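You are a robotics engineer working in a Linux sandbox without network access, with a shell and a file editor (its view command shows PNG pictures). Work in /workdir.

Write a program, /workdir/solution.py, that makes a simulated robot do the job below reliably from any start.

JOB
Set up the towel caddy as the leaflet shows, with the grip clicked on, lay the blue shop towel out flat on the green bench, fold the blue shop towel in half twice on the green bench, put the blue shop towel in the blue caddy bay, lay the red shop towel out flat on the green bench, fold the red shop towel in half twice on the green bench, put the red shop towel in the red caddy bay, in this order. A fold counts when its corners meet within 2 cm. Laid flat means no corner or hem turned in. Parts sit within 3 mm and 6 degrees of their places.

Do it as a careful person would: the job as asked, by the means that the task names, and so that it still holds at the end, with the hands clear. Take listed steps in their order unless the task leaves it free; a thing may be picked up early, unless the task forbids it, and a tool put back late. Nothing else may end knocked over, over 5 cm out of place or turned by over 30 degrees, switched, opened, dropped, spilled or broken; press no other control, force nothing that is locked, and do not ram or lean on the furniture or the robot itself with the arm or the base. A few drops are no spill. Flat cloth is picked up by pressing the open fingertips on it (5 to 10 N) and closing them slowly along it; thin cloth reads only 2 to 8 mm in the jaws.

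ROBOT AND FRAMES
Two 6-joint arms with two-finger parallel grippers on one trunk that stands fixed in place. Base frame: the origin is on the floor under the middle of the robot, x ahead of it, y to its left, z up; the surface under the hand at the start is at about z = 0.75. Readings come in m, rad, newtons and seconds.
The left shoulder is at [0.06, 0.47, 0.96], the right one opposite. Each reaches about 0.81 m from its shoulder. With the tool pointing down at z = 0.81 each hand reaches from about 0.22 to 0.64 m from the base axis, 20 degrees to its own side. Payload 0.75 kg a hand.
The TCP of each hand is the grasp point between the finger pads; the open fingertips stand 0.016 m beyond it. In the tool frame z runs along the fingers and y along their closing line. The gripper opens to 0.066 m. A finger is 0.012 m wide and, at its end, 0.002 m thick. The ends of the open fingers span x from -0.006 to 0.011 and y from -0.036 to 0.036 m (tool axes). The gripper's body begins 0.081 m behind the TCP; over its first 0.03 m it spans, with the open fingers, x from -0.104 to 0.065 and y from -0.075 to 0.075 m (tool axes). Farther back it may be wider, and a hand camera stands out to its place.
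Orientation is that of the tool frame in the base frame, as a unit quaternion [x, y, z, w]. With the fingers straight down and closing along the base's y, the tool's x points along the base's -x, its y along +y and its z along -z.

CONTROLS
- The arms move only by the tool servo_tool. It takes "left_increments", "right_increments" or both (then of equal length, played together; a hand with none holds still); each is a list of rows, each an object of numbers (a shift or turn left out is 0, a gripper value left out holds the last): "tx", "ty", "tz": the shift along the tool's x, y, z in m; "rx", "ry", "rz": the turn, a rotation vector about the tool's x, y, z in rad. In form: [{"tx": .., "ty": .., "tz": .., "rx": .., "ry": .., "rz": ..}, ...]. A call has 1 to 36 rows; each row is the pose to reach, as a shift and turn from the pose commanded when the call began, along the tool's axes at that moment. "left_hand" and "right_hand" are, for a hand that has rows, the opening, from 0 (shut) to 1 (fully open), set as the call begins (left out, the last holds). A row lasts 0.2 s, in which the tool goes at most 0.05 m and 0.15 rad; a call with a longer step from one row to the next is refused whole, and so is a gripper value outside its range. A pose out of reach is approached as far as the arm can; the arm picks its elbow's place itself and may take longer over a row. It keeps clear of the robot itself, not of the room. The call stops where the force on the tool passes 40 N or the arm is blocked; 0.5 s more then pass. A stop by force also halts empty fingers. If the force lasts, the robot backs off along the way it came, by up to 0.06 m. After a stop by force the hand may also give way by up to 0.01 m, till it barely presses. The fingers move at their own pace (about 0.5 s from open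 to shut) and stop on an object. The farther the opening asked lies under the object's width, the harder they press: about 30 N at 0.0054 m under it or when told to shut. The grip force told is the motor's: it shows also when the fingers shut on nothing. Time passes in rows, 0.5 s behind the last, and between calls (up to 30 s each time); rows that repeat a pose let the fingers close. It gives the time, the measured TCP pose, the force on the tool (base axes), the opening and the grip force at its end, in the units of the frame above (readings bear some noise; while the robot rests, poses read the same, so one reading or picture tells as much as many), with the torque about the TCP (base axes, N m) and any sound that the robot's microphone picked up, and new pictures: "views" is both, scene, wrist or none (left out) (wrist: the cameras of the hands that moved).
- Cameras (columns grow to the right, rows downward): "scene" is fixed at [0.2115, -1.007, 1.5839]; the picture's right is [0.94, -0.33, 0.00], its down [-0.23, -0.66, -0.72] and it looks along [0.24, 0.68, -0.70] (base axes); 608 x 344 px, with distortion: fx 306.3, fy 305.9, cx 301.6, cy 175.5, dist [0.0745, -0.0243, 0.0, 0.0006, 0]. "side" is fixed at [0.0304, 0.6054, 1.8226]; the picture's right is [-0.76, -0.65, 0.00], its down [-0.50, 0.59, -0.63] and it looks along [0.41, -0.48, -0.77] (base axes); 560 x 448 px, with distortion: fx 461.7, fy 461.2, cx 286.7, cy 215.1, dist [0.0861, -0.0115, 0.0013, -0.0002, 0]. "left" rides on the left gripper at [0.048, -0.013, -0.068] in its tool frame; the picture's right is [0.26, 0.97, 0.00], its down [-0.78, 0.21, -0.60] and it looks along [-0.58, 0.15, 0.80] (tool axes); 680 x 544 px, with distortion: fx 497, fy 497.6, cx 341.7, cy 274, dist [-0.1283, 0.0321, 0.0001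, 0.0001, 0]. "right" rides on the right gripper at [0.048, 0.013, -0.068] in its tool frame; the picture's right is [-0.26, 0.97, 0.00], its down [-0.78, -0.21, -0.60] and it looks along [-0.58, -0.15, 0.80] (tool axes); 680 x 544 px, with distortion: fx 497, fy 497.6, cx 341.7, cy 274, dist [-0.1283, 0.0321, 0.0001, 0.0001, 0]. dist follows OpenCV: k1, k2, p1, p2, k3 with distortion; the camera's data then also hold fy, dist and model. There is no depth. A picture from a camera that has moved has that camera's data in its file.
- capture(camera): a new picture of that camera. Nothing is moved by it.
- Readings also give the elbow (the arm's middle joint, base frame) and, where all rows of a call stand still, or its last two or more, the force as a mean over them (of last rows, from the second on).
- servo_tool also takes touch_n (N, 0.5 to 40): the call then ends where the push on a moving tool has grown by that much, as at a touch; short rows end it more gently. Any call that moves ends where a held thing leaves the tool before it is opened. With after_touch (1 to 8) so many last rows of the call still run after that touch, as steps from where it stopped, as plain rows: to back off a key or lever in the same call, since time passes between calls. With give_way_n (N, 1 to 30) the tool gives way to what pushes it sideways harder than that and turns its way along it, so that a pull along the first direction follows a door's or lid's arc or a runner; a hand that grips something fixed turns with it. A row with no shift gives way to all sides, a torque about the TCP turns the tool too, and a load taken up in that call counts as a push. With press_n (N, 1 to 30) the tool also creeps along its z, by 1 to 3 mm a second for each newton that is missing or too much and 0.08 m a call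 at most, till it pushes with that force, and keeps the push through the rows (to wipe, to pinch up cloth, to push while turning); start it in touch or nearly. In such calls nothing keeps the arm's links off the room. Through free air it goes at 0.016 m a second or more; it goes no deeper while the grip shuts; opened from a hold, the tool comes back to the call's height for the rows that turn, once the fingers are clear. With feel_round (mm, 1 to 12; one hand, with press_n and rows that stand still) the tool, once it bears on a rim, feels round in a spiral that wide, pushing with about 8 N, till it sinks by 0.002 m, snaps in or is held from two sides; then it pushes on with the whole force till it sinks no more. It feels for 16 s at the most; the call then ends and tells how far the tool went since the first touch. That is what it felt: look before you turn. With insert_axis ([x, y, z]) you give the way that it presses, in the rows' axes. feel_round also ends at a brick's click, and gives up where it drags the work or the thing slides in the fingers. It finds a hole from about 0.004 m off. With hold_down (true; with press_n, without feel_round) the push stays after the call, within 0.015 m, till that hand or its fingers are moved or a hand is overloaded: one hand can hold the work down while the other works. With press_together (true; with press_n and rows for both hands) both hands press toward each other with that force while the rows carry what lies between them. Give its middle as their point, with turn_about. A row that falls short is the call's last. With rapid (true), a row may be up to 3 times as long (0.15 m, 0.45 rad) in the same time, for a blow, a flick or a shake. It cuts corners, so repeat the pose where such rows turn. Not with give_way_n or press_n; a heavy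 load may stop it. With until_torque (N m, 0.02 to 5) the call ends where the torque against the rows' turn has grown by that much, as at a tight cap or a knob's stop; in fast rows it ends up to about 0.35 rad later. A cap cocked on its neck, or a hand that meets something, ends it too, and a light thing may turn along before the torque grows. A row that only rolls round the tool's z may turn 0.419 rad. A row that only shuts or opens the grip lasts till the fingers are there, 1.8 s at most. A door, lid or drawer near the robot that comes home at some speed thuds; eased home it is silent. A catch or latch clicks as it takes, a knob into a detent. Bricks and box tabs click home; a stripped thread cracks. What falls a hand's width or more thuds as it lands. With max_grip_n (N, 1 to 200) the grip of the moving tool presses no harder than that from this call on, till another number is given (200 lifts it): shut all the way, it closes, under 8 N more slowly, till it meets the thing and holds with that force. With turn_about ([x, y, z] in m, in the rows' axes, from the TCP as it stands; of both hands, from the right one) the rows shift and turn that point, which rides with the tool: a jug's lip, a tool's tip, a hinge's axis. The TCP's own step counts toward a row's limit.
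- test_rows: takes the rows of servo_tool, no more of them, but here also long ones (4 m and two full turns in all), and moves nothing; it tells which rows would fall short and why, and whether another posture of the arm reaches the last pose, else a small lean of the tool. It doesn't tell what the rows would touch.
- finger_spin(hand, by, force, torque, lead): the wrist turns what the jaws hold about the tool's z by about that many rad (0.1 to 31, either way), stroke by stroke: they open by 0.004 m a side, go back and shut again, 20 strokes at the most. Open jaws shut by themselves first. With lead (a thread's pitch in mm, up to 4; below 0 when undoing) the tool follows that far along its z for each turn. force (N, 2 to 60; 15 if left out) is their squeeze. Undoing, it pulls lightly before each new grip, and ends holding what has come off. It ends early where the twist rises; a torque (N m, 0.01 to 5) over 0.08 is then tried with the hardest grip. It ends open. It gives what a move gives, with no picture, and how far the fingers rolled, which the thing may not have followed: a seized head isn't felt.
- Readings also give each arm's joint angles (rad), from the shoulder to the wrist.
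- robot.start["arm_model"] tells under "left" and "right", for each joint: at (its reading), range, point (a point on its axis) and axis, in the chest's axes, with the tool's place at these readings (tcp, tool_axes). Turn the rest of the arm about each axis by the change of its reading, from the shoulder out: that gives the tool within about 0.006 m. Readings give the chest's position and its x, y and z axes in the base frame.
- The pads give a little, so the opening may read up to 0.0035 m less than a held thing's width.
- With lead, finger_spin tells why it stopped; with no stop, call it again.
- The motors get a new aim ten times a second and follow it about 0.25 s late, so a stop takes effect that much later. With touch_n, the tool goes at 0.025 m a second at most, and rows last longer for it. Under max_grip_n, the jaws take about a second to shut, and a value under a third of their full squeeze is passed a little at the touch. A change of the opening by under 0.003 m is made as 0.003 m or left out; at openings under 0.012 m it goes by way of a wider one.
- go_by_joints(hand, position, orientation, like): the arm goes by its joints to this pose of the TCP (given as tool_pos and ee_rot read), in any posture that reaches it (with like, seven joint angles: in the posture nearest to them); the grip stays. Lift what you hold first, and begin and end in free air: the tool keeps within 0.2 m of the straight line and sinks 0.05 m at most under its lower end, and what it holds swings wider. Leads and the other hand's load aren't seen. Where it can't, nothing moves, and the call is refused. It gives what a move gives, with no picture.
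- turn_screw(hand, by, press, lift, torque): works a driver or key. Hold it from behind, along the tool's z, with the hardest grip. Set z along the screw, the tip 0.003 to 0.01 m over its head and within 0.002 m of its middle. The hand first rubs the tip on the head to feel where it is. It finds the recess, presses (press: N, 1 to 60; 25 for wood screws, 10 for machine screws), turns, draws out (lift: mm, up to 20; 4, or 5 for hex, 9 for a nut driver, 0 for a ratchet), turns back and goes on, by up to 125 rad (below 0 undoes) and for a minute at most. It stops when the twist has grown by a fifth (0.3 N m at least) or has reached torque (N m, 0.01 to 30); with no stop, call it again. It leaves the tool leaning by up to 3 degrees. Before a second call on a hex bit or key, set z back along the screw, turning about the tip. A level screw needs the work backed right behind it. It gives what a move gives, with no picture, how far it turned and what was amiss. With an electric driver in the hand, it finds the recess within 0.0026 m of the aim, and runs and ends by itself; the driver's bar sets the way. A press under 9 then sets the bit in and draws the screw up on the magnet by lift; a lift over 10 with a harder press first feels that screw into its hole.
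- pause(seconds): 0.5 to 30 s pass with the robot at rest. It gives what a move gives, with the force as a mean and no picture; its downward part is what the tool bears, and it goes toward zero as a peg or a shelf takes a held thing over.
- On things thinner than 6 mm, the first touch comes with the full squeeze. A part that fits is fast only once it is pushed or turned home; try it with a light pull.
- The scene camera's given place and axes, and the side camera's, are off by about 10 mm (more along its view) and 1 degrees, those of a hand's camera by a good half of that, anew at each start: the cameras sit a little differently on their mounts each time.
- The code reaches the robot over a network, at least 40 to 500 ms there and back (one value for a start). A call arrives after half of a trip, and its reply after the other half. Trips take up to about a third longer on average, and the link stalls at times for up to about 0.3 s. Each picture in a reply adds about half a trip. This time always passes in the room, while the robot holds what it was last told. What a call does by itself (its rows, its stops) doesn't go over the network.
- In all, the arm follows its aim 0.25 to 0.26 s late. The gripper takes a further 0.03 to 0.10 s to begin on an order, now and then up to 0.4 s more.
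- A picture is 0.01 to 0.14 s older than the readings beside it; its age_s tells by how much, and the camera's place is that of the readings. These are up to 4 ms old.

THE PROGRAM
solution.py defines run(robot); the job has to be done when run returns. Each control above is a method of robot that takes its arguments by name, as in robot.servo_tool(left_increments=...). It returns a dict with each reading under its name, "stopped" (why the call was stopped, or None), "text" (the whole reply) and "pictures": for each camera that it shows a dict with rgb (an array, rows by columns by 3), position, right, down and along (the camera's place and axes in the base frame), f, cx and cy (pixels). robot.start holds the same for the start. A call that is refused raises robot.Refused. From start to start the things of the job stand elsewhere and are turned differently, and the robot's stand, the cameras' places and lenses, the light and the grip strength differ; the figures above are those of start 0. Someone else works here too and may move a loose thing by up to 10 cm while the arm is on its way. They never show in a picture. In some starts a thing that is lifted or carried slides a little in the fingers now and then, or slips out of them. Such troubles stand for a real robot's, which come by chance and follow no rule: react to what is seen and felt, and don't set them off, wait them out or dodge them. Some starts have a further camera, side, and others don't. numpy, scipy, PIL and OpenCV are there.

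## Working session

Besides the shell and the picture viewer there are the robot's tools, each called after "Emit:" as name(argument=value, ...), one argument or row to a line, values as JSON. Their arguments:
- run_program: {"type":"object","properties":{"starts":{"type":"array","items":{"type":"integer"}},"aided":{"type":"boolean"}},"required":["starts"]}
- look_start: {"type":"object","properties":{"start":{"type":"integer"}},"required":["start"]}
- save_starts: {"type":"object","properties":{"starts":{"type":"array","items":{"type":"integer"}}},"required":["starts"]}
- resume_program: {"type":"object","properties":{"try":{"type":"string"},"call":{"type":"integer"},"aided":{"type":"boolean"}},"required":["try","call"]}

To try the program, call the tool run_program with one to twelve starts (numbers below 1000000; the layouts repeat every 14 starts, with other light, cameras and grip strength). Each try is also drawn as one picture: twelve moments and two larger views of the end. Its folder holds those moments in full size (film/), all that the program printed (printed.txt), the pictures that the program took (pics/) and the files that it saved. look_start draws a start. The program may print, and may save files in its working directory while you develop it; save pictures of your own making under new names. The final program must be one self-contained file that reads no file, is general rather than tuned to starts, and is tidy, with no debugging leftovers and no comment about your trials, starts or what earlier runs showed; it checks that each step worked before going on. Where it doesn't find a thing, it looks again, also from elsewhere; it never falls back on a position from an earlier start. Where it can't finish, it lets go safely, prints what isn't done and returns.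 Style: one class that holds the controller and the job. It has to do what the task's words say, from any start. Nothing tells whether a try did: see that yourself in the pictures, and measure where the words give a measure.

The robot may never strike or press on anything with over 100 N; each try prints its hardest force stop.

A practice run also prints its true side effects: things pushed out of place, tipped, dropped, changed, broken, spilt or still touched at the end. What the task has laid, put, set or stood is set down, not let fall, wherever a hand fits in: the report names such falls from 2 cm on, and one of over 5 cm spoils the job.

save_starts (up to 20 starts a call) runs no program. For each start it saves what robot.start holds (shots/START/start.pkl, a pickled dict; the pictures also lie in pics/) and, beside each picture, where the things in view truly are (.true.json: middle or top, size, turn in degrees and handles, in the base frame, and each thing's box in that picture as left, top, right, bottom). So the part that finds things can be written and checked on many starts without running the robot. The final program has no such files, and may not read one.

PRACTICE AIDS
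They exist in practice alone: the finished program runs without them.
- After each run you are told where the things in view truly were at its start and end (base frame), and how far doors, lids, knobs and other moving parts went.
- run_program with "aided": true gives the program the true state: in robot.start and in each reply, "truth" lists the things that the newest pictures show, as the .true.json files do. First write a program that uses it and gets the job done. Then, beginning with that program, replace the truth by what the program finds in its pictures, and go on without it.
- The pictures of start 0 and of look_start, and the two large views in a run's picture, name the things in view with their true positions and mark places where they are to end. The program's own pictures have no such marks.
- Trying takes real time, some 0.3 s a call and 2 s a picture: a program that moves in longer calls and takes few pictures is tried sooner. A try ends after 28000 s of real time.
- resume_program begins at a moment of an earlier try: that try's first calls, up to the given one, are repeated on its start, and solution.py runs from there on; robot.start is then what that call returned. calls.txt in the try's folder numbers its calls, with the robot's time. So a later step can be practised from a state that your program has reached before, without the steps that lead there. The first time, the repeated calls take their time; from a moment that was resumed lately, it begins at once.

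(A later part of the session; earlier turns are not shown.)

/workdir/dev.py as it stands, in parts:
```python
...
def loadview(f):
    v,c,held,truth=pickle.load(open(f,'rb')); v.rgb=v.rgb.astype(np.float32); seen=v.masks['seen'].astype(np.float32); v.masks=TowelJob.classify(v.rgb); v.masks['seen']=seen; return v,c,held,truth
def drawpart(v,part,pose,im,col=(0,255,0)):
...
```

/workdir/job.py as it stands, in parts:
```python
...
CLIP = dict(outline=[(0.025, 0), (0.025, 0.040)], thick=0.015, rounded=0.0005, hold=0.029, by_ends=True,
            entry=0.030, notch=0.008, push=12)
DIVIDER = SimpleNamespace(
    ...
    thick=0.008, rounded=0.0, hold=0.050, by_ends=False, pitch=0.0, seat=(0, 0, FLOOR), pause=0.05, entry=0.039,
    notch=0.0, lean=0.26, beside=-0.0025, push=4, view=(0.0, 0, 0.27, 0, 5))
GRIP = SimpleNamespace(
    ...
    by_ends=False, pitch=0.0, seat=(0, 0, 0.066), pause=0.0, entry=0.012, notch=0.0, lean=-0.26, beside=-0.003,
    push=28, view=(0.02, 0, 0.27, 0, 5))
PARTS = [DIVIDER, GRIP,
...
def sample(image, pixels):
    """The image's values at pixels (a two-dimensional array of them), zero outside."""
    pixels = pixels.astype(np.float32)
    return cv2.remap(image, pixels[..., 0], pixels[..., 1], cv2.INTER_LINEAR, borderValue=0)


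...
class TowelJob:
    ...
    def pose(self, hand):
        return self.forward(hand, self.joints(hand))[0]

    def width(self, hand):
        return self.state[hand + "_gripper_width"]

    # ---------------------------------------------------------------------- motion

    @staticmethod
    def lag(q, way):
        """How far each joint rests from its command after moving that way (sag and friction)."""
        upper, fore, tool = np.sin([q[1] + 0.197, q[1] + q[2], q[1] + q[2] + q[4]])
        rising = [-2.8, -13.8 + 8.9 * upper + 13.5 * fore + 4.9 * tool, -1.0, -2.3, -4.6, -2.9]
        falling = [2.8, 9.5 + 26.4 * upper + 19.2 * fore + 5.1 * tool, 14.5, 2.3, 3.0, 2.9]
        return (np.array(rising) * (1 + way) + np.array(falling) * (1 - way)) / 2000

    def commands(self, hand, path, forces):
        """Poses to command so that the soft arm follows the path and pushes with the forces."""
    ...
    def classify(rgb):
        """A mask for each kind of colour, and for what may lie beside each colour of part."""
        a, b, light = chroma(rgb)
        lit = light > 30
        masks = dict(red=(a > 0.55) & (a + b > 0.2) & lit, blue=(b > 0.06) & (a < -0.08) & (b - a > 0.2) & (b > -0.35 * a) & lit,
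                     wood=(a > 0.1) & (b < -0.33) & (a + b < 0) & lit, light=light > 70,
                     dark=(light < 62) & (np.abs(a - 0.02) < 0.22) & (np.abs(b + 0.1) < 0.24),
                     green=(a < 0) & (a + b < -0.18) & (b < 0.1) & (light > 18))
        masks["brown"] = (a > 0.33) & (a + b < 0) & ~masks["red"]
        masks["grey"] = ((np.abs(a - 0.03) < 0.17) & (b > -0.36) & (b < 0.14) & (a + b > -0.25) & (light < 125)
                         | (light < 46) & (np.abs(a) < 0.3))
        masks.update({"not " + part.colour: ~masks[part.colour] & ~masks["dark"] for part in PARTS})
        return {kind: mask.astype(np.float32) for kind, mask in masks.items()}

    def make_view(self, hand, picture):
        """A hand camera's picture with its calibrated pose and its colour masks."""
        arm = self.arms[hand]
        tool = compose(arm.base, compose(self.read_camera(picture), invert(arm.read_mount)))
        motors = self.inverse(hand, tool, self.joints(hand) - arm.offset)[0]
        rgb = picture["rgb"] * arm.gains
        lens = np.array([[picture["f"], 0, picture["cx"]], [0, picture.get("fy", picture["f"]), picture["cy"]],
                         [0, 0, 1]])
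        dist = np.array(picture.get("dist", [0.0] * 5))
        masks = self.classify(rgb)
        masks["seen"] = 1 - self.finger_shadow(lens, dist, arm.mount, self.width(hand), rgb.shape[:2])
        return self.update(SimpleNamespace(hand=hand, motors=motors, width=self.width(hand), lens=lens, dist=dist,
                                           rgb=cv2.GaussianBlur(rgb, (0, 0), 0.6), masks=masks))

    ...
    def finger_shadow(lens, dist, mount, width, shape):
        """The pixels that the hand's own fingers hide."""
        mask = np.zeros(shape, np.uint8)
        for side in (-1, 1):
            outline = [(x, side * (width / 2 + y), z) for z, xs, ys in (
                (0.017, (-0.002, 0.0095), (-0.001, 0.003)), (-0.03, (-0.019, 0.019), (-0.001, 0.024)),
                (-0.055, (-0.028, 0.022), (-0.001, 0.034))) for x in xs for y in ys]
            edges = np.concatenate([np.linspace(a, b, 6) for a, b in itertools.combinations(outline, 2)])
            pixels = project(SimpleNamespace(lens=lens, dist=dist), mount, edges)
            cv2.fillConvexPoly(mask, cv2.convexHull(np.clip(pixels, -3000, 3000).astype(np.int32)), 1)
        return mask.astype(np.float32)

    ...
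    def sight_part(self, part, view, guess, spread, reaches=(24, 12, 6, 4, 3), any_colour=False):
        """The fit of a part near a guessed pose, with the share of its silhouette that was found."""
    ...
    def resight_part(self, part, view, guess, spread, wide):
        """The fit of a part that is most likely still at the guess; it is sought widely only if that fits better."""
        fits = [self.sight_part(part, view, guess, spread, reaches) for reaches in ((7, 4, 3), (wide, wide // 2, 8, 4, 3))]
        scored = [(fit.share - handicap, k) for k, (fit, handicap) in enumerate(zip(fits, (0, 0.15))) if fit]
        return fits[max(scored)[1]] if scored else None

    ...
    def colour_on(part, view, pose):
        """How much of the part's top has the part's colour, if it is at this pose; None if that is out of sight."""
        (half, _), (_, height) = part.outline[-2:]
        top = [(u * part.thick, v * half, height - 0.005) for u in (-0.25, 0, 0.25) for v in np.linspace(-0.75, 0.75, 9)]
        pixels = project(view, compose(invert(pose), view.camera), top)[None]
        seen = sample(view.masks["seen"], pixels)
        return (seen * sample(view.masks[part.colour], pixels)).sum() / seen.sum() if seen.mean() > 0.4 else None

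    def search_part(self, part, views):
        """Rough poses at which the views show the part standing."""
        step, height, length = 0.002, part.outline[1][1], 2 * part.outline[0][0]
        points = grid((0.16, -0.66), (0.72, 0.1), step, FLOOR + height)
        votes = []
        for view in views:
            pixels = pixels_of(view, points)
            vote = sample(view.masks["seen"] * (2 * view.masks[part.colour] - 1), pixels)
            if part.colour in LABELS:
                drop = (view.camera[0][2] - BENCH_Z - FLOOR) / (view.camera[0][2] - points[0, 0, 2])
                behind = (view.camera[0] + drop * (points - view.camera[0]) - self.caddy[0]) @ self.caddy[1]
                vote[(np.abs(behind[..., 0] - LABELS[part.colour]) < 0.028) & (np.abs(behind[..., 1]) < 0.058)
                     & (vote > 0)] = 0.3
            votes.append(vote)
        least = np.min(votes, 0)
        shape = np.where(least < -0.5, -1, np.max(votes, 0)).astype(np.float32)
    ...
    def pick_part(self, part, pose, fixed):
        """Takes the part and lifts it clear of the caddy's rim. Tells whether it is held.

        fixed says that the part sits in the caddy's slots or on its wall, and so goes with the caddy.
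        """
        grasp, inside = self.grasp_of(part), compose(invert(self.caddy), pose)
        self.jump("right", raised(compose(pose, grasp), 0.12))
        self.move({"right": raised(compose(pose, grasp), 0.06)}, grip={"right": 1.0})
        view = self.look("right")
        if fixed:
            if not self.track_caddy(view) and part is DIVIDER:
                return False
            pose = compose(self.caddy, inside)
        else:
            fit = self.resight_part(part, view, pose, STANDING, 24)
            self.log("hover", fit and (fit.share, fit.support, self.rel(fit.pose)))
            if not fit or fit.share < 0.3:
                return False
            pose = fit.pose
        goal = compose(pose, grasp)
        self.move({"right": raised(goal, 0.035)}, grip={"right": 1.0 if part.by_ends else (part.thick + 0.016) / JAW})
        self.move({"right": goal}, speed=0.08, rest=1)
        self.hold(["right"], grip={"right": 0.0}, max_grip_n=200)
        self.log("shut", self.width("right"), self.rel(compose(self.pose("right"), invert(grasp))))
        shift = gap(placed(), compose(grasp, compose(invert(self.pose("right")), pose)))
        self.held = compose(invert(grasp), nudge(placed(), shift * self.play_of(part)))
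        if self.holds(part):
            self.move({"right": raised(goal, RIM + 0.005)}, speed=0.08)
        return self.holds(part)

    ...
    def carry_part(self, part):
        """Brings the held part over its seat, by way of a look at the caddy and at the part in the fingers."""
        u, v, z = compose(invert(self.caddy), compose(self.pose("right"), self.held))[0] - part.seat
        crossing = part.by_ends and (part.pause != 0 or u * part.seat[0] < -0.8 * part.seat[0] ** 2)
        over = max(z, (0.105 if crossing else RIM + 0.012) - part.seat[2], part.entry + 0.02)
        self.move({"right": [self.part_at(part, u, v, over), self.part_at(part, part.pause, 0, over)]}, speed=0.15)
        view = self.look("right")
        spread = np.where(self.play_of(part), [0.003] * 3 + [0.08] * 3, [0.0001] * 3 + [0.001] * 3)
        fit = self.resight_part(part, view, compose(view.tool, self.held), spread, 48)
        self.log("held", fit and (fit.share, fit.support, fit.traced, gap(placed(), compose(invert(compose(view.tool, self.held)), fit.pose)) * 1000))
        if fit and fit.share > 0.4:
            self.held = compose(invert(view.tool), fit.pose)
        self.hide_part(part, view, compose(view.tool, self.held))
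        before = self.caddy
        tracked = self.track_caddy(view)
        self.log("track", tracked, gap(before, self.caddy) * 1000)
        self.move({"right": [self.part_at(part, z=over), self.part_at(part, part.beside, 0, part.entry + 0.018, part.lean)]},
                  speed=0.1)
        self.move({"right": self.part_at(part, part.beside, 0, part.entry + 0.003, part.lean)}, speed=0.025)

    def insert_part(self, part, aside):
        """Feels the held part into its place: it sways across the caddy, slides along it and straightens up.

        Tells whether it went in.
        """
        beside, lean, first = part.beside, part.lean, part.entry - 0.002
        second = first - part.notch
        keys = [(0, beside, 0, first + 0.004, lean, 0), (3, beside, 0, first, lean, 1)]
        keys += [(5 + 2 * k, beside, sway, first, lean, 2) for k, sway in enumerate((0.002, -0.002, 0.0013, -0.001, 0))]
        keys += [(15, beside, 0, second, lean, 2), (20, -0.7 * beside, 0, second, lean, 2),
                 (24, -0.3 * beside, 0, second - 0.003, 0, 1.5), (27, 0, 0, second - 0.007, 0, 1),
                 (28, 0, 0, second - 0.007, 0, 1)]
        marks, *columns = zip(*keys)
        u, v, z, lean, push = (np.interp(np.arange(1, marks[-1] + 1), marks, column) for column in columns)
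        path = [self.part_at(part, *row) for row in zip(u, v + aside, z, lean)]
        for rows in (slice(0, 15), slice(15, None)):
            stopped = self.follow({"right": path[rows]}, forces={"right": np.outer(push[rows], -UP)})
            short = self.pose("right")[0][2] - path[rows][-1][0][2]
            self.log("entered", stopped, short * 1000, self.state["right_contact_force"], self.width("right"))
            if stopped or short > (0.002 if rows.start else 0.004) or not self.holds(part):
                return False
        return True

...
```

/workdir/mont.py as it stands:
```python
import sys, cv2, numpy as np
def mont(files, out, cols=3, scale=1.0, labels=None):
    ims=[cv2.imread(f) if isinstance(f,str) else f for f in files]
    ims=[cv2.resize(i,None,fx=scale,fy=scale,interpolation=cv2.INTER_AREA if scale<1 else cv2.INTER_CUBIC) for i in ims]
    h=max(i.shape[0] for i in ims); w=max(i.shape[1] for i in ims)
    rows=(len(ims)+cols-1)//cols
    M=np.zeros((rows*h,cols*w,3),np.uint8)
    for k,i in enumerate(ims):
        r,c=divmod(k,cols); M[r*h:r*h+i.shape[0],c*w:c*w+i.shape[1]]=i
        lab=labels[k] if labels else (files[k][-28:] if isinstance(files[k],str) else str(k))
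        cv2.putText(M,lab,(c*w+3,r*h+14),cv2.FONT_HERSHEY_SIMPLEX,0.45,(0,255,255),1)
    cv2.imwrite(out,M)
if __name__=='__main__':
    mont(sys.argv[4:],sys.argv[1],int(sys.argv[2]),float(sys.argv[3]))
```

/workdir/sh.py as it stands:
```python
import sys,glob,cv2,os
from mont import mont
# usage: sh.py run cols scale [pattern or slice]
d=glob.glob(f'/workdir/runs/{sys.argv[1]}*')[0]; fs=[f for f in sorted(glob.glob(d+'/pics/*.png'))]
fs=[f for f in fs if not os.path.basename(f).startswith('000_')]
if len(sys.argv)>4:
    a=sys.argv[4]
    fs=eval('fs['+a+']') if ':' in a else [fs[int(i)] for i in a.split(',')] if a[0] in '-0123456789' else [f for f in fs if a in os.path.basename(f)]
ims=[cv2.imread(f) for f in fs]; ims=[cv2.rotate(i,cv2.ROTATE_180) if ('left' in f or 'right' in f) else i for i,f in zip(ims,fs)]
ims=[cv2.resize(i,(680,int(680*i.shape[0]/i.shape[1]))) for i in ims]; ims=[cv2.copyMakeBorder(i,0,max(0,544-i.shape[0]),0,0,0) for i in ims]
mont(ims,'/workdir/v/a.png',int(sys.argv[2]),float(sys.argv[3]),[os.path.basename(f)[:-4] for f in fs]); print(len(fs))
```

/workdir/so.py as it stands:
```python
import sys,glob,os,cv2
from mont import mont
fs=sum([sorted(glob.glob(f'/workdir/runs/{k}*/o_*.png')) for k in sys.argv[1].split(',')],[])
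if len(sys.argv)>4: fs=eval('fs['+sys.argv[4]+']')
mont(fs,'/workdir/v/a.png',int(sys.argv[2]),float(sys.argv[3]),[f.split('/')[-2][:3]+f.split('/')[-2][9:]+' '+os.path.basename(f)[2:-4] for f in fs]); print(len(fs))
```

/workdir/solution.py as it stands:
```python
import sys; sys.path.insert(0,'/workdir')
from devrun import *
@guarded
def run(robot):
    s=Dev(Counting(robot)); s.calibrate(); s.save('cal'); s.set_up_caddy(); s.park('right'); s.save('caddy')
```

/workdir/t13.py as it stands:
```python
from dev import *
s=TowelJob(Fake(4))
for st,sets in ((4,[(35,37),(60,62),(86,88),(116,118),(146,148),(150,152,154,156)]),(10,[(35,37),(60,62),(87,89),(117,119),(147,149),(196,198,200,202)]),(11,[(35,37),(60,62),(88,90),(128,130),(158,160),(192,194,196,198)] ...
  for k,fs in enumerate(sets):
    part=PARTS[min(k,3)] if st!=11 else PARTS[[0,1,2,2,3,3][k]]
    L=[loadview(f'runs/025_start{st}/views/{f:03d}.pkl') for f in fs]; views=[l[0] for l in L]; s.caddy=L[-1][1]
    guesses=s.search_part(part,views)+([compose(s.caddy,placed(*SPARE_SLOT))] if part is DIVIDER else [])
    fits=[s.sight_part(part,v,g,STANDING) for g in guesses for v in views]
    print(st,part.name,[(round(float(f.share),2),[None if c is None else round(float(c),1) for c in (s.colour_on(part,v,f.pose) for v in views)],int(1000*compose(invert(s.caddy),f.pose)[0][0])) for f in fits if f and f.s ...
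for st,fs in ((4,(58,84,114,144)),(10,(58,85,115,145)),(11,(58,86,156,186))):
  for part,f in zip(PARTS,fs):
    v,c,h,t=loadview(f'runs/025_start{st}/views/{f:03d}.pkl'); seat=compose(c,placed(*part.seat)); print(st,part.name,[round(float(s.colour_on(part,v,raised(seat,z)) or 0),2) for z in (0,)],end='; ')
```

```bash
cd /workdir && dmesg 2>/dev/null | grep -i -E "oom|kill" | tail -3; for st in 0 16 17 20 26; do echo == $st; awk '/saved red_clip/{f=1} f' runs/026_start$st/log.txt | grep -v "TEXT\|find\|File\|~~" | cut -c1-150 | head -32; done
```

```text
== 0
[117 278s] saved red_clip call 117
[121 283s] blue clip best [[-137.7, -1.1, 6.0], [-0.0, 0.0, 0.3]]
[124 287s] hover [0.76, 76, [[-137.6, -0.3, 5.9], [-0.0, -0.0, -0.0]]]
[127 294s] shut 0.049 [[-138.6, -0.9, 5.1], [-0.2, -0.1, 0.1]]
[130 298s] held [0.699, 58, 63, [1.1, 0.0018, -0.311, -0.0399, -39.5, -0.152]]
[130 298s] track True [0.227, -0.0745, 0.0, 0.0, 0.0, 0.652]
[133 306s] entered None -0.0724 [2.4, 0.1, 16.3] 0.049
[134 310s] entered None -1.2 [2.3, -0.2, 6.7] 0.049
[140 320s] press 4 [-202.4, 0.2, 57.1] [-1.1, 0.2, 16.2]
[141 322s] press 8 [-201.9, 0.1, 56.6] [1.2, -0.2, 28.6]
[142 323s] press 12 [-201.5, 0.1, 56.1] [5.6, 1.4, 34.7]
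[148 334s] seated blue clip 1.0 [0.87, 87] [-0.0534, -0.521, 0.0511, 6.3, -3.5, -1.2]
[148 334s] saved blue_clip call 148
[149 339s] saved caddy call 149
== 16
[117 266s] saved red_clip call 117
[121 270s] blue clip best [[-138.0, -1.3, 6.0], [-0.0, -0.0, 0.2]]
[124 274s] hover [0.38, 38, [[-136.0, 0.2, 6.0], [-0.0, -0.1, -2.7]]]
[127 280s] shut 0.0487 [[-136.4, -0.5, 5.1], [-0.1, 0.1, -2.7]]
[130 284s] held [0.988, 82, 85, [-0.824, -0.12, 0.0694, 0.455, 5.3, -1.2]]
[130 284s] track True [0.539, 0.0593, 0.0, 0.0, 0.0, 0.24]
[133 292s] entered None 0.851 [3.4, -1.8, 16.5] 0.0487
[134 296s] MISS None {'right': [6.0, 0.0, 6.0]}
[134 296s] entered None 5.8 [5.1, -3.1, 32.7] 0.0487
[137 299s] held [0.821, 64, 66, [-5.5, 0.164, 2.6, -0.456, 181.8, 0.424]]
[137 299s] track True [-0.113, 0.19, 0.0, 0.0, 0.0, -0.314]
[140 308s] entered None 1.0 [4.0, 0.1, 16.4] 0.0487
[141 311s] MISS None {'right': [6.0, 0.0, 6.0]}
[141 311s] entered None 6.0 [1.9, -5.1, 32.4] 0.0489
[144 314s] held [1.0, 76, 77, [-5.7, 0.037, 2.7, -0.606, 197.7, 0.681]]
[144 314s] track True [0.0305, 0.16, 0.0, 0.0, 0.0, 2.2]
[147 323s] entered None 4.0 [5.6, -1.5, 24.5] 0.0489
[150 326s] held [0.627, 45, 68, [-6.9, 0.176, 2.6, 0.0247, 242.4, -0.332]]
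[150 326s] track True [-0.426, -0.119, 0.0, 0.0, 0.0, -2.1]
[153 335s] entered None 2.8 [5.8, -0.3, 19.3] 0.0493
[154 339s] entered None 0.836 [2.9, 0.8, 8.4] 0.0491
[160 349s] press 4 [-204.0, -0.2, 55.9] [2.5, -1.4, 6.3]
[161 350s] press 8 [-201.9, -0.1, 54.9] [2.1, 0.7, 26.0]
[162 352s] press 12 [-201.5, -0.2, 54.5] [6.8, 1.3, 37.1]
[172 370s] seated blue clip 1.0 [0.79, 79] [-0.0193, -0.511, -0.174, 4.8, -3.7, -1.5]
[172 370s] saved blue_clip call 172
[173 374s] saved caddy call 173
== 17
[124 248s] saved red_clip call 124
[128 251s] blue clip best [[-138.1, -1.2, 6.0], [-0.0, 0.0, 0.4]]
[131 254s] hover [0.43, 43, [[-136.3, 0.3, 6.0], [-0.0, -0.1, -2.1]]]
[134 260s] shut 0.0488 [[-135.6, -0.3, 5.3], [-0.2, 0.1, -2.0]]
[137 263s] held [0.271, 23, 51, [1.0, 0.0168, -2.8, -0.0964, -52.2, 0.451]]
[137 263s] track True [0.581, 0.392, 0.0, 0.0, 0.0, 1.0]
[140 271s] entered None 0.368 [-0.1, -0.7, 16.1] 0.0488
[141 275s] entered None -0.446 [0.7, 1.6, 6.7] 0.0488
[147 282s] press 4 [-201.7, -0.1, 58.1] [9.9, 2.1, -1.1]
[148 284s] press 8 [-201.4, -0.0, 57.2] [-0.6, -3.9, 25.9]
[149 285s] press 12 [-200.5, 0.0, 56.9] [1.8, -1.7, 36.1]
[155 295s] seated blue clip 1.0 [0.91, 91] [-0.101, 0.237, 0.921, -1.0, -1.4, 0.287]
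[155 295s] saved blue_clip call 155
[156 299s] saved caddy call 156
== 20
[117 249s] saved red_clip call 117
[121 253s] blue clip best [[-138.1, -1.1, 6.0], [-0.0, 0.0, 0.1]]
[124 256s] hover [0.35, 35, [[-137.0, -0.2, 6.0], [-0.0, -0.1, -1.7]]]
[127 262s] shut 0.0488 [[-136.5, -0.8, 5.0], [-0.1, 0.0, -1.6]]
[130 265s] held [0.342, 29, 59, [1.1, 0.0215, -0.96, -0.141, -57.9, 0.524]]
[130 265s] track True [0.256, 0.0125, 0.0, 0.0, 0.0, 0.732]
[133 273s] entered None 0.767 [6.6, 1.2, 17.7] 0.0488
[134 277s] entered None -0.948 [4.0, 1.6, 7.3] 0.0488
[140 284s] press 4 [-202.5, 0.0, 56.9] [7.2, 2.2, 15.0]
[141 286s] press 8 [-201.8, -0.2, 56.8] [-4.4, -1.9, 30.0]
[142 287s] press 12 [-201.5, -0.1, 56.7] [-12.0, -2.9, 29.1]
[148 297s] seated blue clip 1.0 [0.91, 91] [-0.0693, 0.635, 0.978, 0.29, 0.151, -0.0387]
[148 297s] saved blue_clip call 148
[149 301s] saved caddy call 149
== 26
[117 239s] saved red_clip call 117
[121 243s] blue clip best [[-138.1, -1.1, 6.0], [-0.0, 0.0, 0.2]]
[124 248s] hover [0.3, 30, [[-137.1, -0.1, 6.0], [-0.0, 0.0, -0.3]]]
[127 253s] shut 0.049 [[-137.7, -0.2, 5.4], [-0.2, 0.2, -0.5]]
[130 257s] held [0.839, 69, 70, [-0.935, 0.0399, -0.608, -0.0494, 4.8, 0.294]]
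[130 257s] track True [0.418, -0.105, 0.0, 0.0, 0.0, -0.607]
[133 266s] entered None 0.0679 [1.7, -1.0, 17.6] 0.049
[134 269s] MISS None {'right': [6.0, 0.0, 5.0]}
[134 269s] entered None 5.2 [0.7, -2.2, 37.2] 0.049
[137 272s] held [0.743, 57, 58, [-5.9, -0.0954, 3.4, -0.0199, 184.8, 0.26]]
[137 272s] track True [-3.4, 0.203, 0.0, 0.0, 0.0, 0.439]
[140 280s] entered None 1.0 [2.4, -0.4, 16.8] 0.049
[141 284s] MISS None {'right': [7.0, 1.0, 6.0]}
[141 284s] entered None 5.7 [-0.3, -6.6, 36.3] 0.049
[144 287s] held [0.986, 73, 74, [-6.2, -0.0131, 2.7, -0.414, 217.9, 0.503]]
[144 287s] track True [0.103, -0.0208, 0.0, 0.0, 0.0, 0.257]
[147 296s] MISS None {'right': [6.0, 2.0, 4.0]}
[147 296s] entered None 3.7 [3.2, -3.9, 29.4] 0.049
[148 299s] MISS stopped in row 13 (right hand): the force on the tool passed its limit at 40 N (the readings are from after the stop); the commanded p
[148 299s] entered stopped in row 13 (right hand): the force on the tool passed its limit at 40 N (the readings are from after the stop); the commande
[152 303s] held [0.443, 31, 35, [-8.2, 0.0898, 4.4, -0.056, 264.4, -0.0276]]
[152 303s] track True [-4.9, 0.274, 0.0, 0.0, 0.0, 1.0]
[155 312s] entered None 3.5 [1.6, -2.2, 22.6] 0.0494
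[156 315s] MISS out of reach {'right': [10.0, 1.0, 8.0]}
[156 315s] entered out of reach 7.6 [14.6, 5.5, 3.2] 0.049
[159 319s] MISS out of reach {'right': [5.0, 2.0, 3.0]}
[160 319s] held [0.29, 20, 36, [-3.6, 0.012, 2.5, -0.205, 73.9, 0.0969]]
[160 319s] track True [-4.5, -0.169, 0.0, 0.0, 0.0, -6.6]
[162 322s] MISS out of reach {'right': [-5.0, 3.0, 7.0]}
[165 329s] entered None 2.3 [1.5, -4.7, 22.7] 0.0494
[166 332s] MISS out of reach {'right': [11.0, 1.0, 7.0]}
[166 332s] entered out of reach 7.4 [15.0, 5.7, 0.8] 0.049
```

```bash
cd /workdir && for st in 15 17; do echo == $st; awk '/saved red_clip/{f=1} !f' runs/026_start$st/log.txt | grep -v "find\|File\|~~\|press\|track" | cut -c1-170 | head -48; done; grep -h "calibration" runs/026*/log.txt | cut -c1-260; grep -h "held\|hover" runs/026_start{0,16,20,26}/log.txt | cut -c1-110 | awk 'NR<60'
```

```text
== 15
[33 120s] calibration 15 [281, 185, 177, 196, 159, 162, 179, 225, 237, 123, 190, 268, 100, 254, 163] 13 [0.747, 0.928, 0.885, 0.629, 1.1, 0.695, 1.7, 0.626, 1.4, 0.813, 1
[33 120s] saved cal call 33
[37 126s] divider best [[190.4, 0.9, 5.8], [0.1, -0.2, 0.0]]
[43 139s] shut 0.007 [[190.1, -0.5, 6.0], [-0.2, -0.1, -0.0]]
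[46 144s] held [0.197, 25, 25, [0.0787, 0.6, 7.0, -29.8, 0.0, 0.0152]]
[49 153s] entered None 1.1 [8.1, 0.2, 15.1] 0.007
[50 157s] entered None -4.0 [7.7, 1.2, 3.1] 0.007
[59 172s] seated divider 1.0 [0.818, 159] [0.335, -0.115, 0.124, -2.5, -9.6, -1.7]
[59 172s] saved divider call 59
[63 177s] grip best [[50.8, -0.3, 6.0], [-0.0, -0.0, -0.0]]
[66 182s] hover [1.0, 91, [[50.0, 0.4, 5.9], [0.0, -0.1, 0.0]]]
[69 189s] shut 0.0191 [[49.0, -0.7, 4.6], [-0.1, 0.0, -0.3]]
[72 193s] held [1.2, 69, 73, [0.213, -0.133, 0.296, 1.8, 0.327, -1.0]]
[75 202s] entered None 0.7 [1.3, 0.2, 11.9] 0.0191
[76 206s] entered None -1.4 [-4.0, -1.6, 5.9] 0.0191
[80] TEXT ['heard: snap']
[87 223s] seated grip 1.0 [1.0, 112] [0.342, -0.394, 0.38, -1.1, -0.523, 0.225]
[87 223s] saved grip call 87
[91 228s] red clip best [[-41.8, -0.1, 5.9], [-0.0, -0.0, 0.2]]
[94 233s] hover [1.0, 100, [[-41.8, -0.1, 5.8], [-0.0, -0.1, 0.0]]]
[97 239s] shut 0.0488 [[-41.4, -0.0, 5.2], [0.0, -0.2, 0.1]]
[100 243s] held [0.824, 61, 85, [-1.6, 0.0534, 0.432, -0.152, 51.4, 0.182]]
[103 254s] entered None 0.236 [-3.9, -1.5, 9.4] 0.0488
[104 258s] entered None -3.7 [-12.1, -2.3, 3.0] 0.0488
[118 280s] seated red clip 1.0 [0.98, 98] [0.392, -0.108, 0.219, -5.4, -0.361, -2.5]
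== 17
[33 99s] calibration 15 [288, 163, 184, 178, 156, 162, 182, 192, 234, 77, 177, 266, 77, 233, 164] 11 [0.926, 1.4, 1.7, 1.6, 1.0, 1.6, 1.0, 1.3, 1.3, 1.4, 1.6, 1.3, 5.9, 0
[33 99s] saved cal call 33
[37 104s] divider best [[191.6, 0.5, 5.8], [0.1, -0.1, 0.1]]
[43 114s] shut 0.007 [[190.2, -0.2, 6.0], [-0.2, -0.1, 0.0]]
[46 118s] held [0.142, 18, 19, [-0.004, 0.619, -0.145, 11.8, -0.0407, -0.0249]]
[49 126s] entered None 1.3 [-2.5, -1.2, -5.4] 0.007
[50 129s] entered None -4.1 [5.6, 0.9, 4.0] 0.007
[59 143s] seated divider 0.899 [0.593, 122] [0.429, -0.65, 0.436, -8.6, -1.6, -7.2]
[59 143s] saved divider call 59
[63 147s] grip best [[50.8, -0.1, 6.0], [0.0, -0.0, -0.1]]
[66 152s] hover [0.42, 37, [[51.0, 0.2, 6.0], [-0.0, 0.0, 2.2]]]
[69 156s] shut 0.0191 [[50.6, -1.3, 5.2], [0.1, 0.0, 2.1]]
[72 160s] held [0.783, 36, 53, [0.123, -1.3, -0.167, 88.7, 0.314, -0.452]]
[75 168s] entered None 0.0 [-9.5, -5.9, 3.9] 0.0191
[76 171s] entered None 3.3 [-4.1, -1.2, 14.1] 0.0191
[79 174s] held [0.911, 51, 68, [-0.0131, -0.212, 0.362, -132.6, -0.0454, -0.426]]
[82 182s] entered None 0.63 [3.1, -0.7, -5.7] 0.0191
[83 186s] entered None -0.453 [-1.7, 0.0, 8.2] 0.0191
[86] TEXT ['heard: snap']
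[93 200s] seated grip 1.0 [1.0, 112] [0.424, 0.34, 0.554, 1.4, -0.736, -0.28]
[93 200s] saved grip call 93
[97 203s] red clip best [[-41.6, -0.0, 5.9], [-0.0, -0.0, 0.4]]
[100 207s] hover [1.0, 100, [[-42.0, 0.0, 5.8], [-0.0, -0.1, 0.0]]]
[103 212s] shut 0.0488 [[-42.4, -0.6, 5.1], [-0.0, 0.1, 0.1]]
[106 216s] held [1.2, 86, 86, [-0.0741, -0.0491, 0.394, 0.169, -3.1, -0.0418]]
[109 225s] entered None 1.3 [2.8, -0.4, 10.6] 0.0488
[110 229s] entered None -2.2 [-0.6, -0.2, 5.0] 0.0488
[124 248s] seated red clip 1.0 [0.96, 96] [0.387, 0.727, 0.634, -3.5, -1.3, -2.0]
[33 119s] calibration 15 [296, 187, 189, 159, 139, 153, 184, 212, 227, 93, 202, 273, 250, 163] 13 [0.574, 1.5, 1.0, 1.2, 0.723, 1.3, 1.3, 1.0, 1.1, 1.2, 1.2, 0.899, 1.2, 0.457]
[33 120s] calibration 15 [281, 185, 177, 196, 159, 162, 179, 225, 237, 123, 190, 268, 100, 254, 163] 13 [0.747, 0.928, 0.885, 0.629, 1.1, 0.695, 1.7, 0.626, 1.4, 0.813, 1.0, 0.869, 0.657, 1.6, 1.1]
[33 118s] calibration 15 [295, 165, 208, 170, 155, 172, 186, 212, 237, 81, 146, 278, 216, 158] 13 [0.961, 1.1, 1.3, 1.2, 0.942, 0.969, 1.3, 1.4, 1.6, 2.1, 1.7, 1.7, 2.2, 0.849]
[33 99s] calibration 15 [288, 163, 184, 178, 156, 162, 182, 192, 234, 77, 177, 266, 77, 233, 164] 11 [0.926, 1.4, 1.7, 1.6, 1.0, 1.6, 1.0, 1.3, 1.3, 1.4, 1.6, 1.3, 5.9, 0.498, 0.795]
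[33 108s] calibration 15 [302, 187, 187, 172, 158, 159, 184, 198, 226, 97, 193, 257, 258, 168] 12 [1.1, 1.5, 1.0, 2.1, 1.4, 1.9, 1.8, 1.1, 1.6, 1.2, 0.563, 0.495, 0.722, 0.57]
[33 96s] calibration 15 [283, 182, 198, 191, 187, 164, 187, 195, 254, 177, 273, 251, 151] 12 [0.779, 0.916, 1.3, 1.2, 2.3, 1.5, 1.1, 1.3, 8.3, 0.827, 1.3, 1.0, 0.91]
[46 142s] held [0.15, 19, 19, [0.0197, -0.013, 1.5, 7.3, 0.000729, -0.0133]]
[66 181s] hover [1.0, 79, [[50.8, 0.4, 5.8], [-0.0, -0.1, -0.0]]]
[72 192s] held [1.1, 59, 62, [-0.0587, -0.889, 0.12, -7.1, -0.0456, -0.199]]
[93 230s] hover [0.969, 78, [[-41.4, -0.2, 5.7], [-0.0, -0.1, 0.5]]]
[99 241s] held [1.0, 74, 82, [0.512, 0.0422, 0.193, 0.328, -2.8, -0.879]]
[124 287s] hover [0.76, 76, [[-137.6, -0.3, 5.9], [-0.0, -0.0, -0.0]]]
[130 298s] held [0.699, 58, 63, [1.1, 0.0018, -0.311, -0.0399, -39.5, -0.152]]
[46 141s] held [0.323, 41, 49, [0.00698, -0.737, -0.773, -3.1, -0.048, -0.217]]
[66 177s] hover [0.713, 62, [[50.4, 0.4, 6.1], [-0.0, 0.0, 0.0]]]
[72 187s] held [1.3, 71, 72, [-0.102, 0.117, -0.034, -6.7, -0.153, 0.117]]
[93 222s] hover [1.0, 100, [[-41.6, -0.2, 5.7], [-0.0, -0.1, 0.2]]]
[99 232s] held [1.1, 78, 80, [0.68, 0.158, 0.222, -0.125, -1.0, 0.0174]]
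[124 274s] hover [0.38, 38, [[-136.0, 0.2, 6.0], [-0.0, -0.1, -2.7]]]
[130 284s] held [0.988, 82, 85, [-0.824, -0.12, 0.0694, 0.455, 5.3, -1.2]]
[137 299s] held [0.821, 64, 66, [-5.5, 0.164, 2.6, -0.456, 181.8, 0.424]]
[144 314s] held [1.0, 76, 77, [-5.7, 0.037, 2.7, -0.606, 197.7, 0.681]]
[150 326s] held [0.627, 45, 68, [-6.9, 0.176, 2.6, 0.0247, 242.4, -0.332]]
[46 128s] held [0.354, 45, 51, [0.0259, -1.6, 0.048, -6.1, 0.0866, -0.172]]
[66 163s] hover [0.824, 70, [[50.4, 0.7, 6.0], [-0.0, 0.0, 0.0]]]
[72 172s] held [1.2, 65, 68, [0.0243, 0.243, -0.227, -2.3, -0.129, 0.838]]
[93 206s] hover [1.0, 100, [[-42.0, 0.2, 5.8], [-0.0, -0.1, 0.0]]]
[99 216s] held [1.1, 80, 81, [-0.21, 0.0411, 0.441, 0.118, 1.1, -0.554]]
[124 256s] hover [0.35, 35, [[-137.0, -0.2, 6.0], [-0.0, -0.1, -1.7]]]
[130 265s] held [0.342, 29, 59, [1.1, 0.0215, -0.96, -0.141, -57.9, 0.524]]
[46 118s] held [0.22, 28, 32, [0.0261, 0.524, -1.0, 6.7, 0.174, -0.122]]
[66 153s] hover [0.677, 69, [[49.8, -0.0, 6.0], [-0.0, -0.0, 0.0]]]
[72 162s] held [1.1, 71, 74, [0.00368, -0.0417, 0.0692, 8.0, -0.387, 0.573]]
[93 197s] hover [1.0, 100, [[-41.3, 0.2, 5.9], [-0.0, -0.1, 0.0]]]
[99 207s] held [0.851, 63, 64, [-0.321, 0.0435, -0.00236, -0.0703, 6.0, 0.0284]]
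[124 248s] hover [0.3, 30, [[-137.1, -0.1, 6.0], [-0.0, 0.0, -0.3]]]
[130 257s] held [0.839, 69, 70, [-0.935, 0.0399, -0.608, -0.0494, 4.8, 0.294]]
[137 272s] held [0.743, 57, 58, [-5.9, -0.0954, 3.4, -0.0199, 184.8, 0.26]]
[144 287s] held [0.986, 73, 74, [-6.2, -0.0131, 2.7, -0.414, 217.9, 0.503]]
[152 303s] held [0.443, 31, 35, [-8.2, 0.0898, 4.4, -0.056, 264.4, -0.0276]]
[160 319s] held [0.29, 20, 36, [-3.6, 0.012, 2.5, -0.205, 73.9, 0.0969]]
[170 336s] held [0.304, 21, 34, [-4.2, 0.0406, 3.0, -0.222, 66.5, 0.0856]]
```

```bash
cd /workdir && python3 - <<'EOF'
p='src/p5_caddy.py'; s=open(p).read()
old=s[s.index('        fits = [self.sight_part(part, view, guess, spread, reaches) for reaches'):s.index('    @staticmethod\n    def colour_on')]
s=s.replace(old,'''        near = self.sight_part(part, view, guess, np.divide(spread, 5), (7, 4, 3))
        far = self.sight_part(part, view, guess, spread, (wide, wide // 2, 8, 4, 3))
        return far if far and far.share > max(0.55, near.share + 0.25 if near else 0) else near

''')
s=s.replace('''            if not fit or fit.share < 0.3:
                return False
            pose = fit.pose
''','''            if fit and fit.share > 0.6:
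                pose = fit.pose
            elif not fit or fit.share < 0.2 or (self.colour_on(part, view, pose) or 0) < 0.8:
                return False
''')
s=s.replace('''        if fit and fit.share > 0.4:
            self.held''','''        if fit and fit.share > 0.55:
            self.held''')
old=s[s.index('        beside, lean, first = part.beside'):s.index('        marks, *columns = zip(*keys)')]
s=s.replace(old,'''        beside, lean, push = part.beside, part.lean, part.feel
        rim, ledge = part.entry - 0.002, part.entry - part.notch - 0.0006
        keys = [(0, beside, 0, rim + 0.004, lean, 0), (3, beside, 0, rim, lean, 1)]
        keys += [(5 + 2 * k, beside, sway, rim, lean, 2) for k, sway in enumerate((0.002, -0.002, 0.0013, -0.001, 0))]
        keys += [(15, beside, 0, ledge, lean, push), (21, -beside, 0, ledge, lean, push),
                 (26, -0.5 * beside, 0, ledge - 0.001, 0, push), (27, -0.4 * beside, 0, ledge - 0.001, 0, push),
                 (31, 0, 0, ledge - 0.008, 0, 1), (32, 0, 0, ledge - 0.008, 0, 1)]
''')
open(p,'w').write(s)
p='src/p0_head.py'; s=open(p).read()
s=s.replace("entry=0.030, notch=0.008, push=12)","entry=0.030, notch=0.008, feel=2, push=8)")
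s=s.replace("beside=-0.0025, push=4,","beside=-0.0025, feel=4, push=4,").replace("    push=28, view","    feel=4, push=28, view")
open(p,'w').write(s)
p='src/p1_init.py'; s=open(p).read()
s=s.replace('''    """The image's values at pixels (a two-dimensional array of them), zero outside."""
    pixels = pixels.astype(np.float32)
    return cv2.remap(image, pixels[..., 0], pixels[..., 1], cv2.INTER_LINEAR, borderValue=0)
''','''    """The values of an image or a mask at pixels (a two-dimensional array of them), zero outside."""
    pixels = pixels.astype(np.float32)
    values = cv2.remap(image, pixels[..., 0], pixels[..., 1], cv2.INTER_LINEAR, borderValue=0)
    return values / np.float32(255 if image.ndim == 2 else 1)
''')
open(p,'w').write(s)
p='src/p3_vision.py'; s=open(p).read()
s=s.replace("return {kind: mask.astype(np.float32) for kind, mask in masks.items()}","return {kind: mask * np.uint8(255) for kind, mask in masks.items()}")
s=s.replace('masks["seen"] = 1 - self.finger_shadow','masks["seen"] = 255 - self.finger_shadow')
s=s.replace('''.astype(np.int32)), 1)
        return mask.astype(np.float32)''','''.astype(np.int32)), 255)
        return mask''')
s=s.replace("rgb=cv2.GaussianBlur(rgb, (0, 0), 0.6), masks=masks))","rgb=np.clip(cv2.GaussianBlur(rgb, (0, 0), 0.6) + 0.5, 0, 255).astype(np.uint8),\n                                           masks=masks))")
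open(p,'w').write(s)
p='src/p5_caddy.py'; s=open(p).read()
s=s.replace('''vote = sample(view.masks["seen"] * (2 * view.masks[part.colour] - 1), pixels)''','''vote = sample(view.masks["seen"], pixels) * (2 * sample(view.masks[part.colour], pixels) - 1)''')
open(p,'w').write(s)
p='dev.py'; s=open(p).read()
s=s.replace("v.rgb=v.rgb.astype(np.float32); seen=v.masks['seen'].astype(np.float32);","seen=(v.masks['seen']>0)*np.uint8(255);")
open(p,'w').write(s)
EOF
grep -n "masks" src/*.py | cut -c1-170; python3 build.py; python3 t13.py | cut -c1-200 | head -8
python3 - <<'EOF'
import resource,sys
sys.path.insert(0,'/workdir')
import job
print(resource.getrusage(resource.RUSAGE_SELF).ru_maxrss/1024)
EOF
```

```text
src/p3_vision.py:23:        masks = dict(red=(a > 0.55) & (a + b > 0.2) & lit, blue=(b > 0.06) & (a < -0.08) & (b - a > 0.2) & (b > -0.35 * a) & lit,
src/p3_vision.py:27:        masks["brown"] = (a > 0.33) & (a + b < 0) & ~masks["red"]
src/p3_vision.py:28:        masks["grey"] = ((np.abs(a - 0.03) < 0.17) & (b > -0.36) & (b < 0.14) & (a + b > -0.25) & (light < 125)
src/p3_vision.py:30:        masks.update({"not " + part.colour: ~masks[part.colour] & ~masks["dark"] for part in PARTS})
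src/p3_vision.py:31:        return {kind: mask * np.uint8(255) for kind, mask in masks.items()}
src/p3_vision.py:34:        """A hand camera's picture with its calibrated pose and its colour masks."""
src/p3_vision.py:42:        masks = self.classify(rgb)
src/p3_vision.py:43:        masks["seen"] = 255 - self.finger_shadow(lens, dist, arm.mount, self.width(hand), rgb.shape[:2])
src/p3_vision.py:46:                                           masks=masks))
src/p3_vision.py:103:        inside, outside = (sample(view.masks[kind], across) for kind in (line.inside, line.outside))
src/p4_calib.py:11:        maps = {kind: sample(view.masks[kind], pixels) for kind in ("wood", "green", "red", "blue")}
src/p5_caddy.py:35:            in_sight = sample(view.masks["seen"], project(view, fit.camera, points)[None]).sum()
src/p5_caddy.py:51:        seen = sample(view.masks["seen"], pixels)
src/p5_caddy.py:52:        return (seen * sample(view.masks[part.colour], pixels)).sum() / seen.sum() if seen.mean() > 0.4 else None
src/p5_caddy.py:61:            vote = sample(view.masks["seen"], pixels) * (2 * sample(view.masks[part.colour], pixels) - 1)
src/p5_caddy.py:154:        """Blanks the part out of the view's colour masks."""
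src/p5_caddy.py:158:        for mask in view.masks.values():
4 divider [(0.73, [0.9, None], 191)]
4 grip [(0.79, [1.0, 1.0], 50), (0.66, [1.0, 1.0], 50)]
4 red clip [(0.83, [1.0, 1.0], -41), (0.93, [1.0, 1.0], -42), (0.56, [1.0, 1.0], -41), (0.93, [1.0, 1.0], -42), (0.55, [0.8, 0.9], -41)]
4 blue clip [(0.67, [None, 1.0], -137), (0.37, [None, 0.7], -124)]
4 blue clip [(0.44, [None, 1.0], -208), (0.45, [None, 1.0], -208)]
4 blue clip [(0.58, [None, None, 1.0, None], -214), (0.58, [None, None, 1.0, None], -209)]
10 divider [(0.65, [0.9, None], 190), (0.72, [0.9, None], 190)]
10 grip [(0.68, [1.0, 1.0], 50), (0.66, [1.0, 1.0], 51), (0.39, [None, 0.8], -184), (0.39, [None, 0.9], -185)]
90.62109375
```

```bash
cd /workdir && ls runs/009_start0/pics runs/01[0-4]_start0/o_* runs/01[5-9]_start0/o_* 2>/dev/null | tr '\n' ' '; python3 so.py 012,013,014,015 4 0.6
```

```text
runs/012_start0/o_062.png runs/014_start0/o_087.png runs/014_start0/o_109.png runs/015_start0/o_103.png runs/019_start0/o_120.png runs/019_start0/o_142.png  runs/009_start0/pics: 000_left.json 000_left.png 000_right.json 000_right.png 000_scene.json 000_scene.png 000_side.json 000_side.png 003_right.json 003_right.png 006_right.json 006_right.png 008_right.json 008_right.png 011_right.json 011_right.png 013_right.json 013_right.png 016_right.json 016_right.png 018_right.json 018_right.png 021_right.json 021_right.png 023_right.json 023_right.png 027_left.json 027_left.png 030_left.json 030_left.png 032_left.json 032_left.png 035_left.json 035_left.png 037_left.json 037_left.png 040_left.json 040_left.png 045_left.json 045_left.png 047_left.json 047_left.png 4
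```

View /workdir/v/a.png

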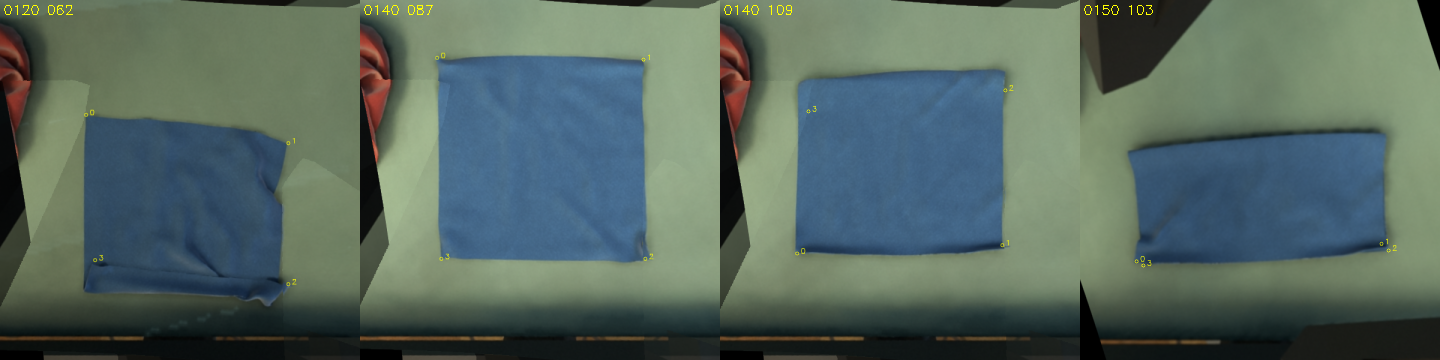

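```bash
cd /workdir && ls runs/010_start0/pics runs/011_start0/pics runs/012_start0/pics | grep png | tr '\n' ' '; cat runs/012_start0/solution.py; cat runs/014_start0/solution.py; cat runs/015_start0/solution.py
```

```text
057_left.png 058_side.png 061_left.png 062_side.png 065_left.png 066_right.png 067_side.png 068_scene.png 069_scene.png 067_side.png 069_side.png 077_left.png 079_left.png import sys; sys.path.insert(0,'/workdir')
from devrun import *
@guarded
def run(robot):
    s=Dev.load(robot,'/workdir/runs/009_start0/cal.pkl')
    A=np.array([.38,.222,0]); B=np.array([.245,.111,0])
    # left takes A, and drags it so that both corners come into the shared space
    R=hand_down(r(0)); P=tip_pose(A+0.022*heading(r(180)),R)
    s.jump('left',(P[0]+.12*UP,R)); 
    RB=hand_down(r(60),r(20)); PB=tip_pose(B+0.022*heading(r(40)),RB)
    pinch(s,{'left':P},0.45,max_grip_n=30)
    s.move({'left':[P[0]+.04*UP,P[0]+[0.0,0,.06]]})
    s.move({'left':(P[0]+[0.0,0,.06],hand_down(r(-20),r(10),r(-20)))})
    s.jump('right',(PB[0]+[0,-.05,.12],RB))
    pinch(s,{'right':PB},0.45,max_grip_n=30)
    s.move({'right':PB[0]+.05*UP})
    def both(x,z,half,yc=-0.01,pitch=0):
        return {'left':(np.array([x,yc+half,z]),hand_down(r(-45),r(pitch))),'right':(np.array([x,yc-half,z]),hand_down(r(45),r(pitch)))}
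    def seq(*L): return {h:[l[h] for l in L] for h in HANDS}
    s.move(seq(both(.33,.9,.105,.08,10),both(.36,1.06,.11,0,25),both(.48,1.06,.12,-0.01,30)),rest=3); tw(s); s.log(s.width('left'),s.width('right'))
    s.save('up')
    s.move(seq(both(.5,1.02,.122,pitch=30),both(.45,.93,.122,pitch=15),both(.36,.83,.122),both(.28,.785,.122),both(.25,.772,.122)),speed=0.15); tw(s)
    s.hold(HANDS,3,grip={h:.5 for h in HANDS}); s.move({h:s.pose(h)[0]+.12*UP for h in HANDS},grip={h:.5 for h in HANDS})
    s.hold(HANDS,1,grip={h:1 for h in HANDS})
    s.park('right'); snap(s,'left',[.38,0],two=True); s.park('left'); s.save('flat')
import sys; sys.path.insert(0,'/workdir')
from devrun import *
@guarded
def run(robot):
    s=Dev.load(robot,'/workdir/runs/012_start0/flat.pkl'); tw(s); C=corners(s)
    X=np.array([1.,0,0])
    def grab(G,w=0.03):
        for h in G: s.jump(h,(G[h][0]+.1*UP,G[h][1]))
        pinch(s,G,w/JAW,force=5,max_grip_n=30)
    def drop(d):
        s.hold(HANDS,3,grip={h:.3 for h in HANDS}); s.move({h:[s.pose(h)[0]+d*.03+.015*UP,s.pose(h)[0]+d*.04+.1*UP] for h in HANDS}); s.hold(HANDS,1,grip={h:1 for h in HANDS})
        s.park('right'); snap(s,'left',[.38,0],two=True); s.park('left')
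    grab(hemgrips(C[0],C[1],-X)); s.look('left'); s.look('right')
    s.move(seq(two(.43,.06,.12),two(.33,.22,.121),two(.27,.31,.122)),rest=3); s.look('left'); s.look('right'); tw(s)
    s.move(seq(two(.23,.28,.122),two(.25,.22,.122),two(.31,.13,.122),two(.40,.05,.122),two(.46,.02,.122),two(.52,.006,.122)),speed=.15); s.look('left'); s.look('right'); tw(s)
    drop(X); s.save('flat2'); C=corners(s)
    grab(hemgrips(C[0],C[1],-X)); s.look('left'); s.look('right')
    s.move(seq(two(.46,.06,.12),two(.42,.22,.121),two(.45,.31,.122,lean=20),two(.58,.31,.122,lean=35)),rest=3); tw(s)
    s.move(seq(two(.58,.26,.122,lean=35),two(.55,.20,.122,lean=35),two(.49,.12,.122,lean=35),two(.40,.05,.122,lean=35),two(.30,.02,.122,lean=35),two(.24,.006,.122,lean=35)),speed=.15); s.look('left'); s.look('right'); tw(s)
    drop(-X); s.save('flat3')
import sys; sys.path.insert(0,'/workdir')
from devrun import *
@guarded
def run(robot):
    s=Dev.load(robot,'/workdir/runs/014_start0/flat2.pkl'); tw(s); C=corners(s)
    X=np.array([1.,0,0]); Y=np.array([0,1.,0])
    def grab(G,w=0.03):
        for h in G: s.jump(h,(G[h][0]+.1*UP,G[h][1]))
        pinch(s,G,w/JAW,force=4,max_grip_n=30)
    def drop(H,d):
        s.hold(H,3,grip={h:.3 for h in H}); s.move({h:[s.pose(h)[0]+d*.025+.012*UP,s.pose(h)[0]+d*.03+.1*UP] for h in H}); s.hold(H,1,grip={h:1 for h in H})
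    def arc(P,d,D,lean=20,end=.008):
        # P grip pose, travel D along d
        out=[]
        for f,hh in ((.1,.11),(.3,.29),(.5,.40),(.7,.31),(.87,.16),(.97,.05),(1,0)):
            R=turn(np.cross(UP,d)*r(lean)*max(0,2*f-1))@P[1]; tip=P[0]+P[1]@[.0039,0,.0155]
            out.append(tip_pose(tip+d*D*f,R,hh*D+end*f))
        return out
    G=hemgrips(C[0],C[1],-X,pitch=20,w=.026); grab(G,.026)
    D=np.linalg.norm(C[0]+C[1]-C[2]-C[3])/2-.009-.02
    s.move({h:arc(G[h],-X,D) for h in G},speed=.12); s.look('left'); tw(s); drop(HANDS,-X)
    s.park('left'); snap(s,'right',[.35,0],half=.2,d=.4); s.save('fold1'); C=corners(s)
    x=(C[:,0].mean()+.066); yr=C[1:3,1].mean(); yl=C[[0,3],1].mean()
    P=tip_pose([x,yr+.03/2-.004],hand_down(0)); grab({'right':P}); s.look('right')
    s.jump('left',(np.array([.3,.27,.88]),hand_down(r(-70),r(25))))
    A=arc(P,Y,yl-yr-.011-.02,lean=-15,end=.012)
    s.move({'right':A[:3]},speed=.12); s.look('left'); tw(s); s.park('left')
    s.move({'right':A[3:]},speed=.12); s.look('right'); tw(s); drop(['right'],Y)
    snap(s,'right',[.35,0.03],half=.15,d=.3); s.save('fold2')
```

```bash
cd /workdir && python3 sh.py 009 3 0.75 "-3:"
```

```text
3
```

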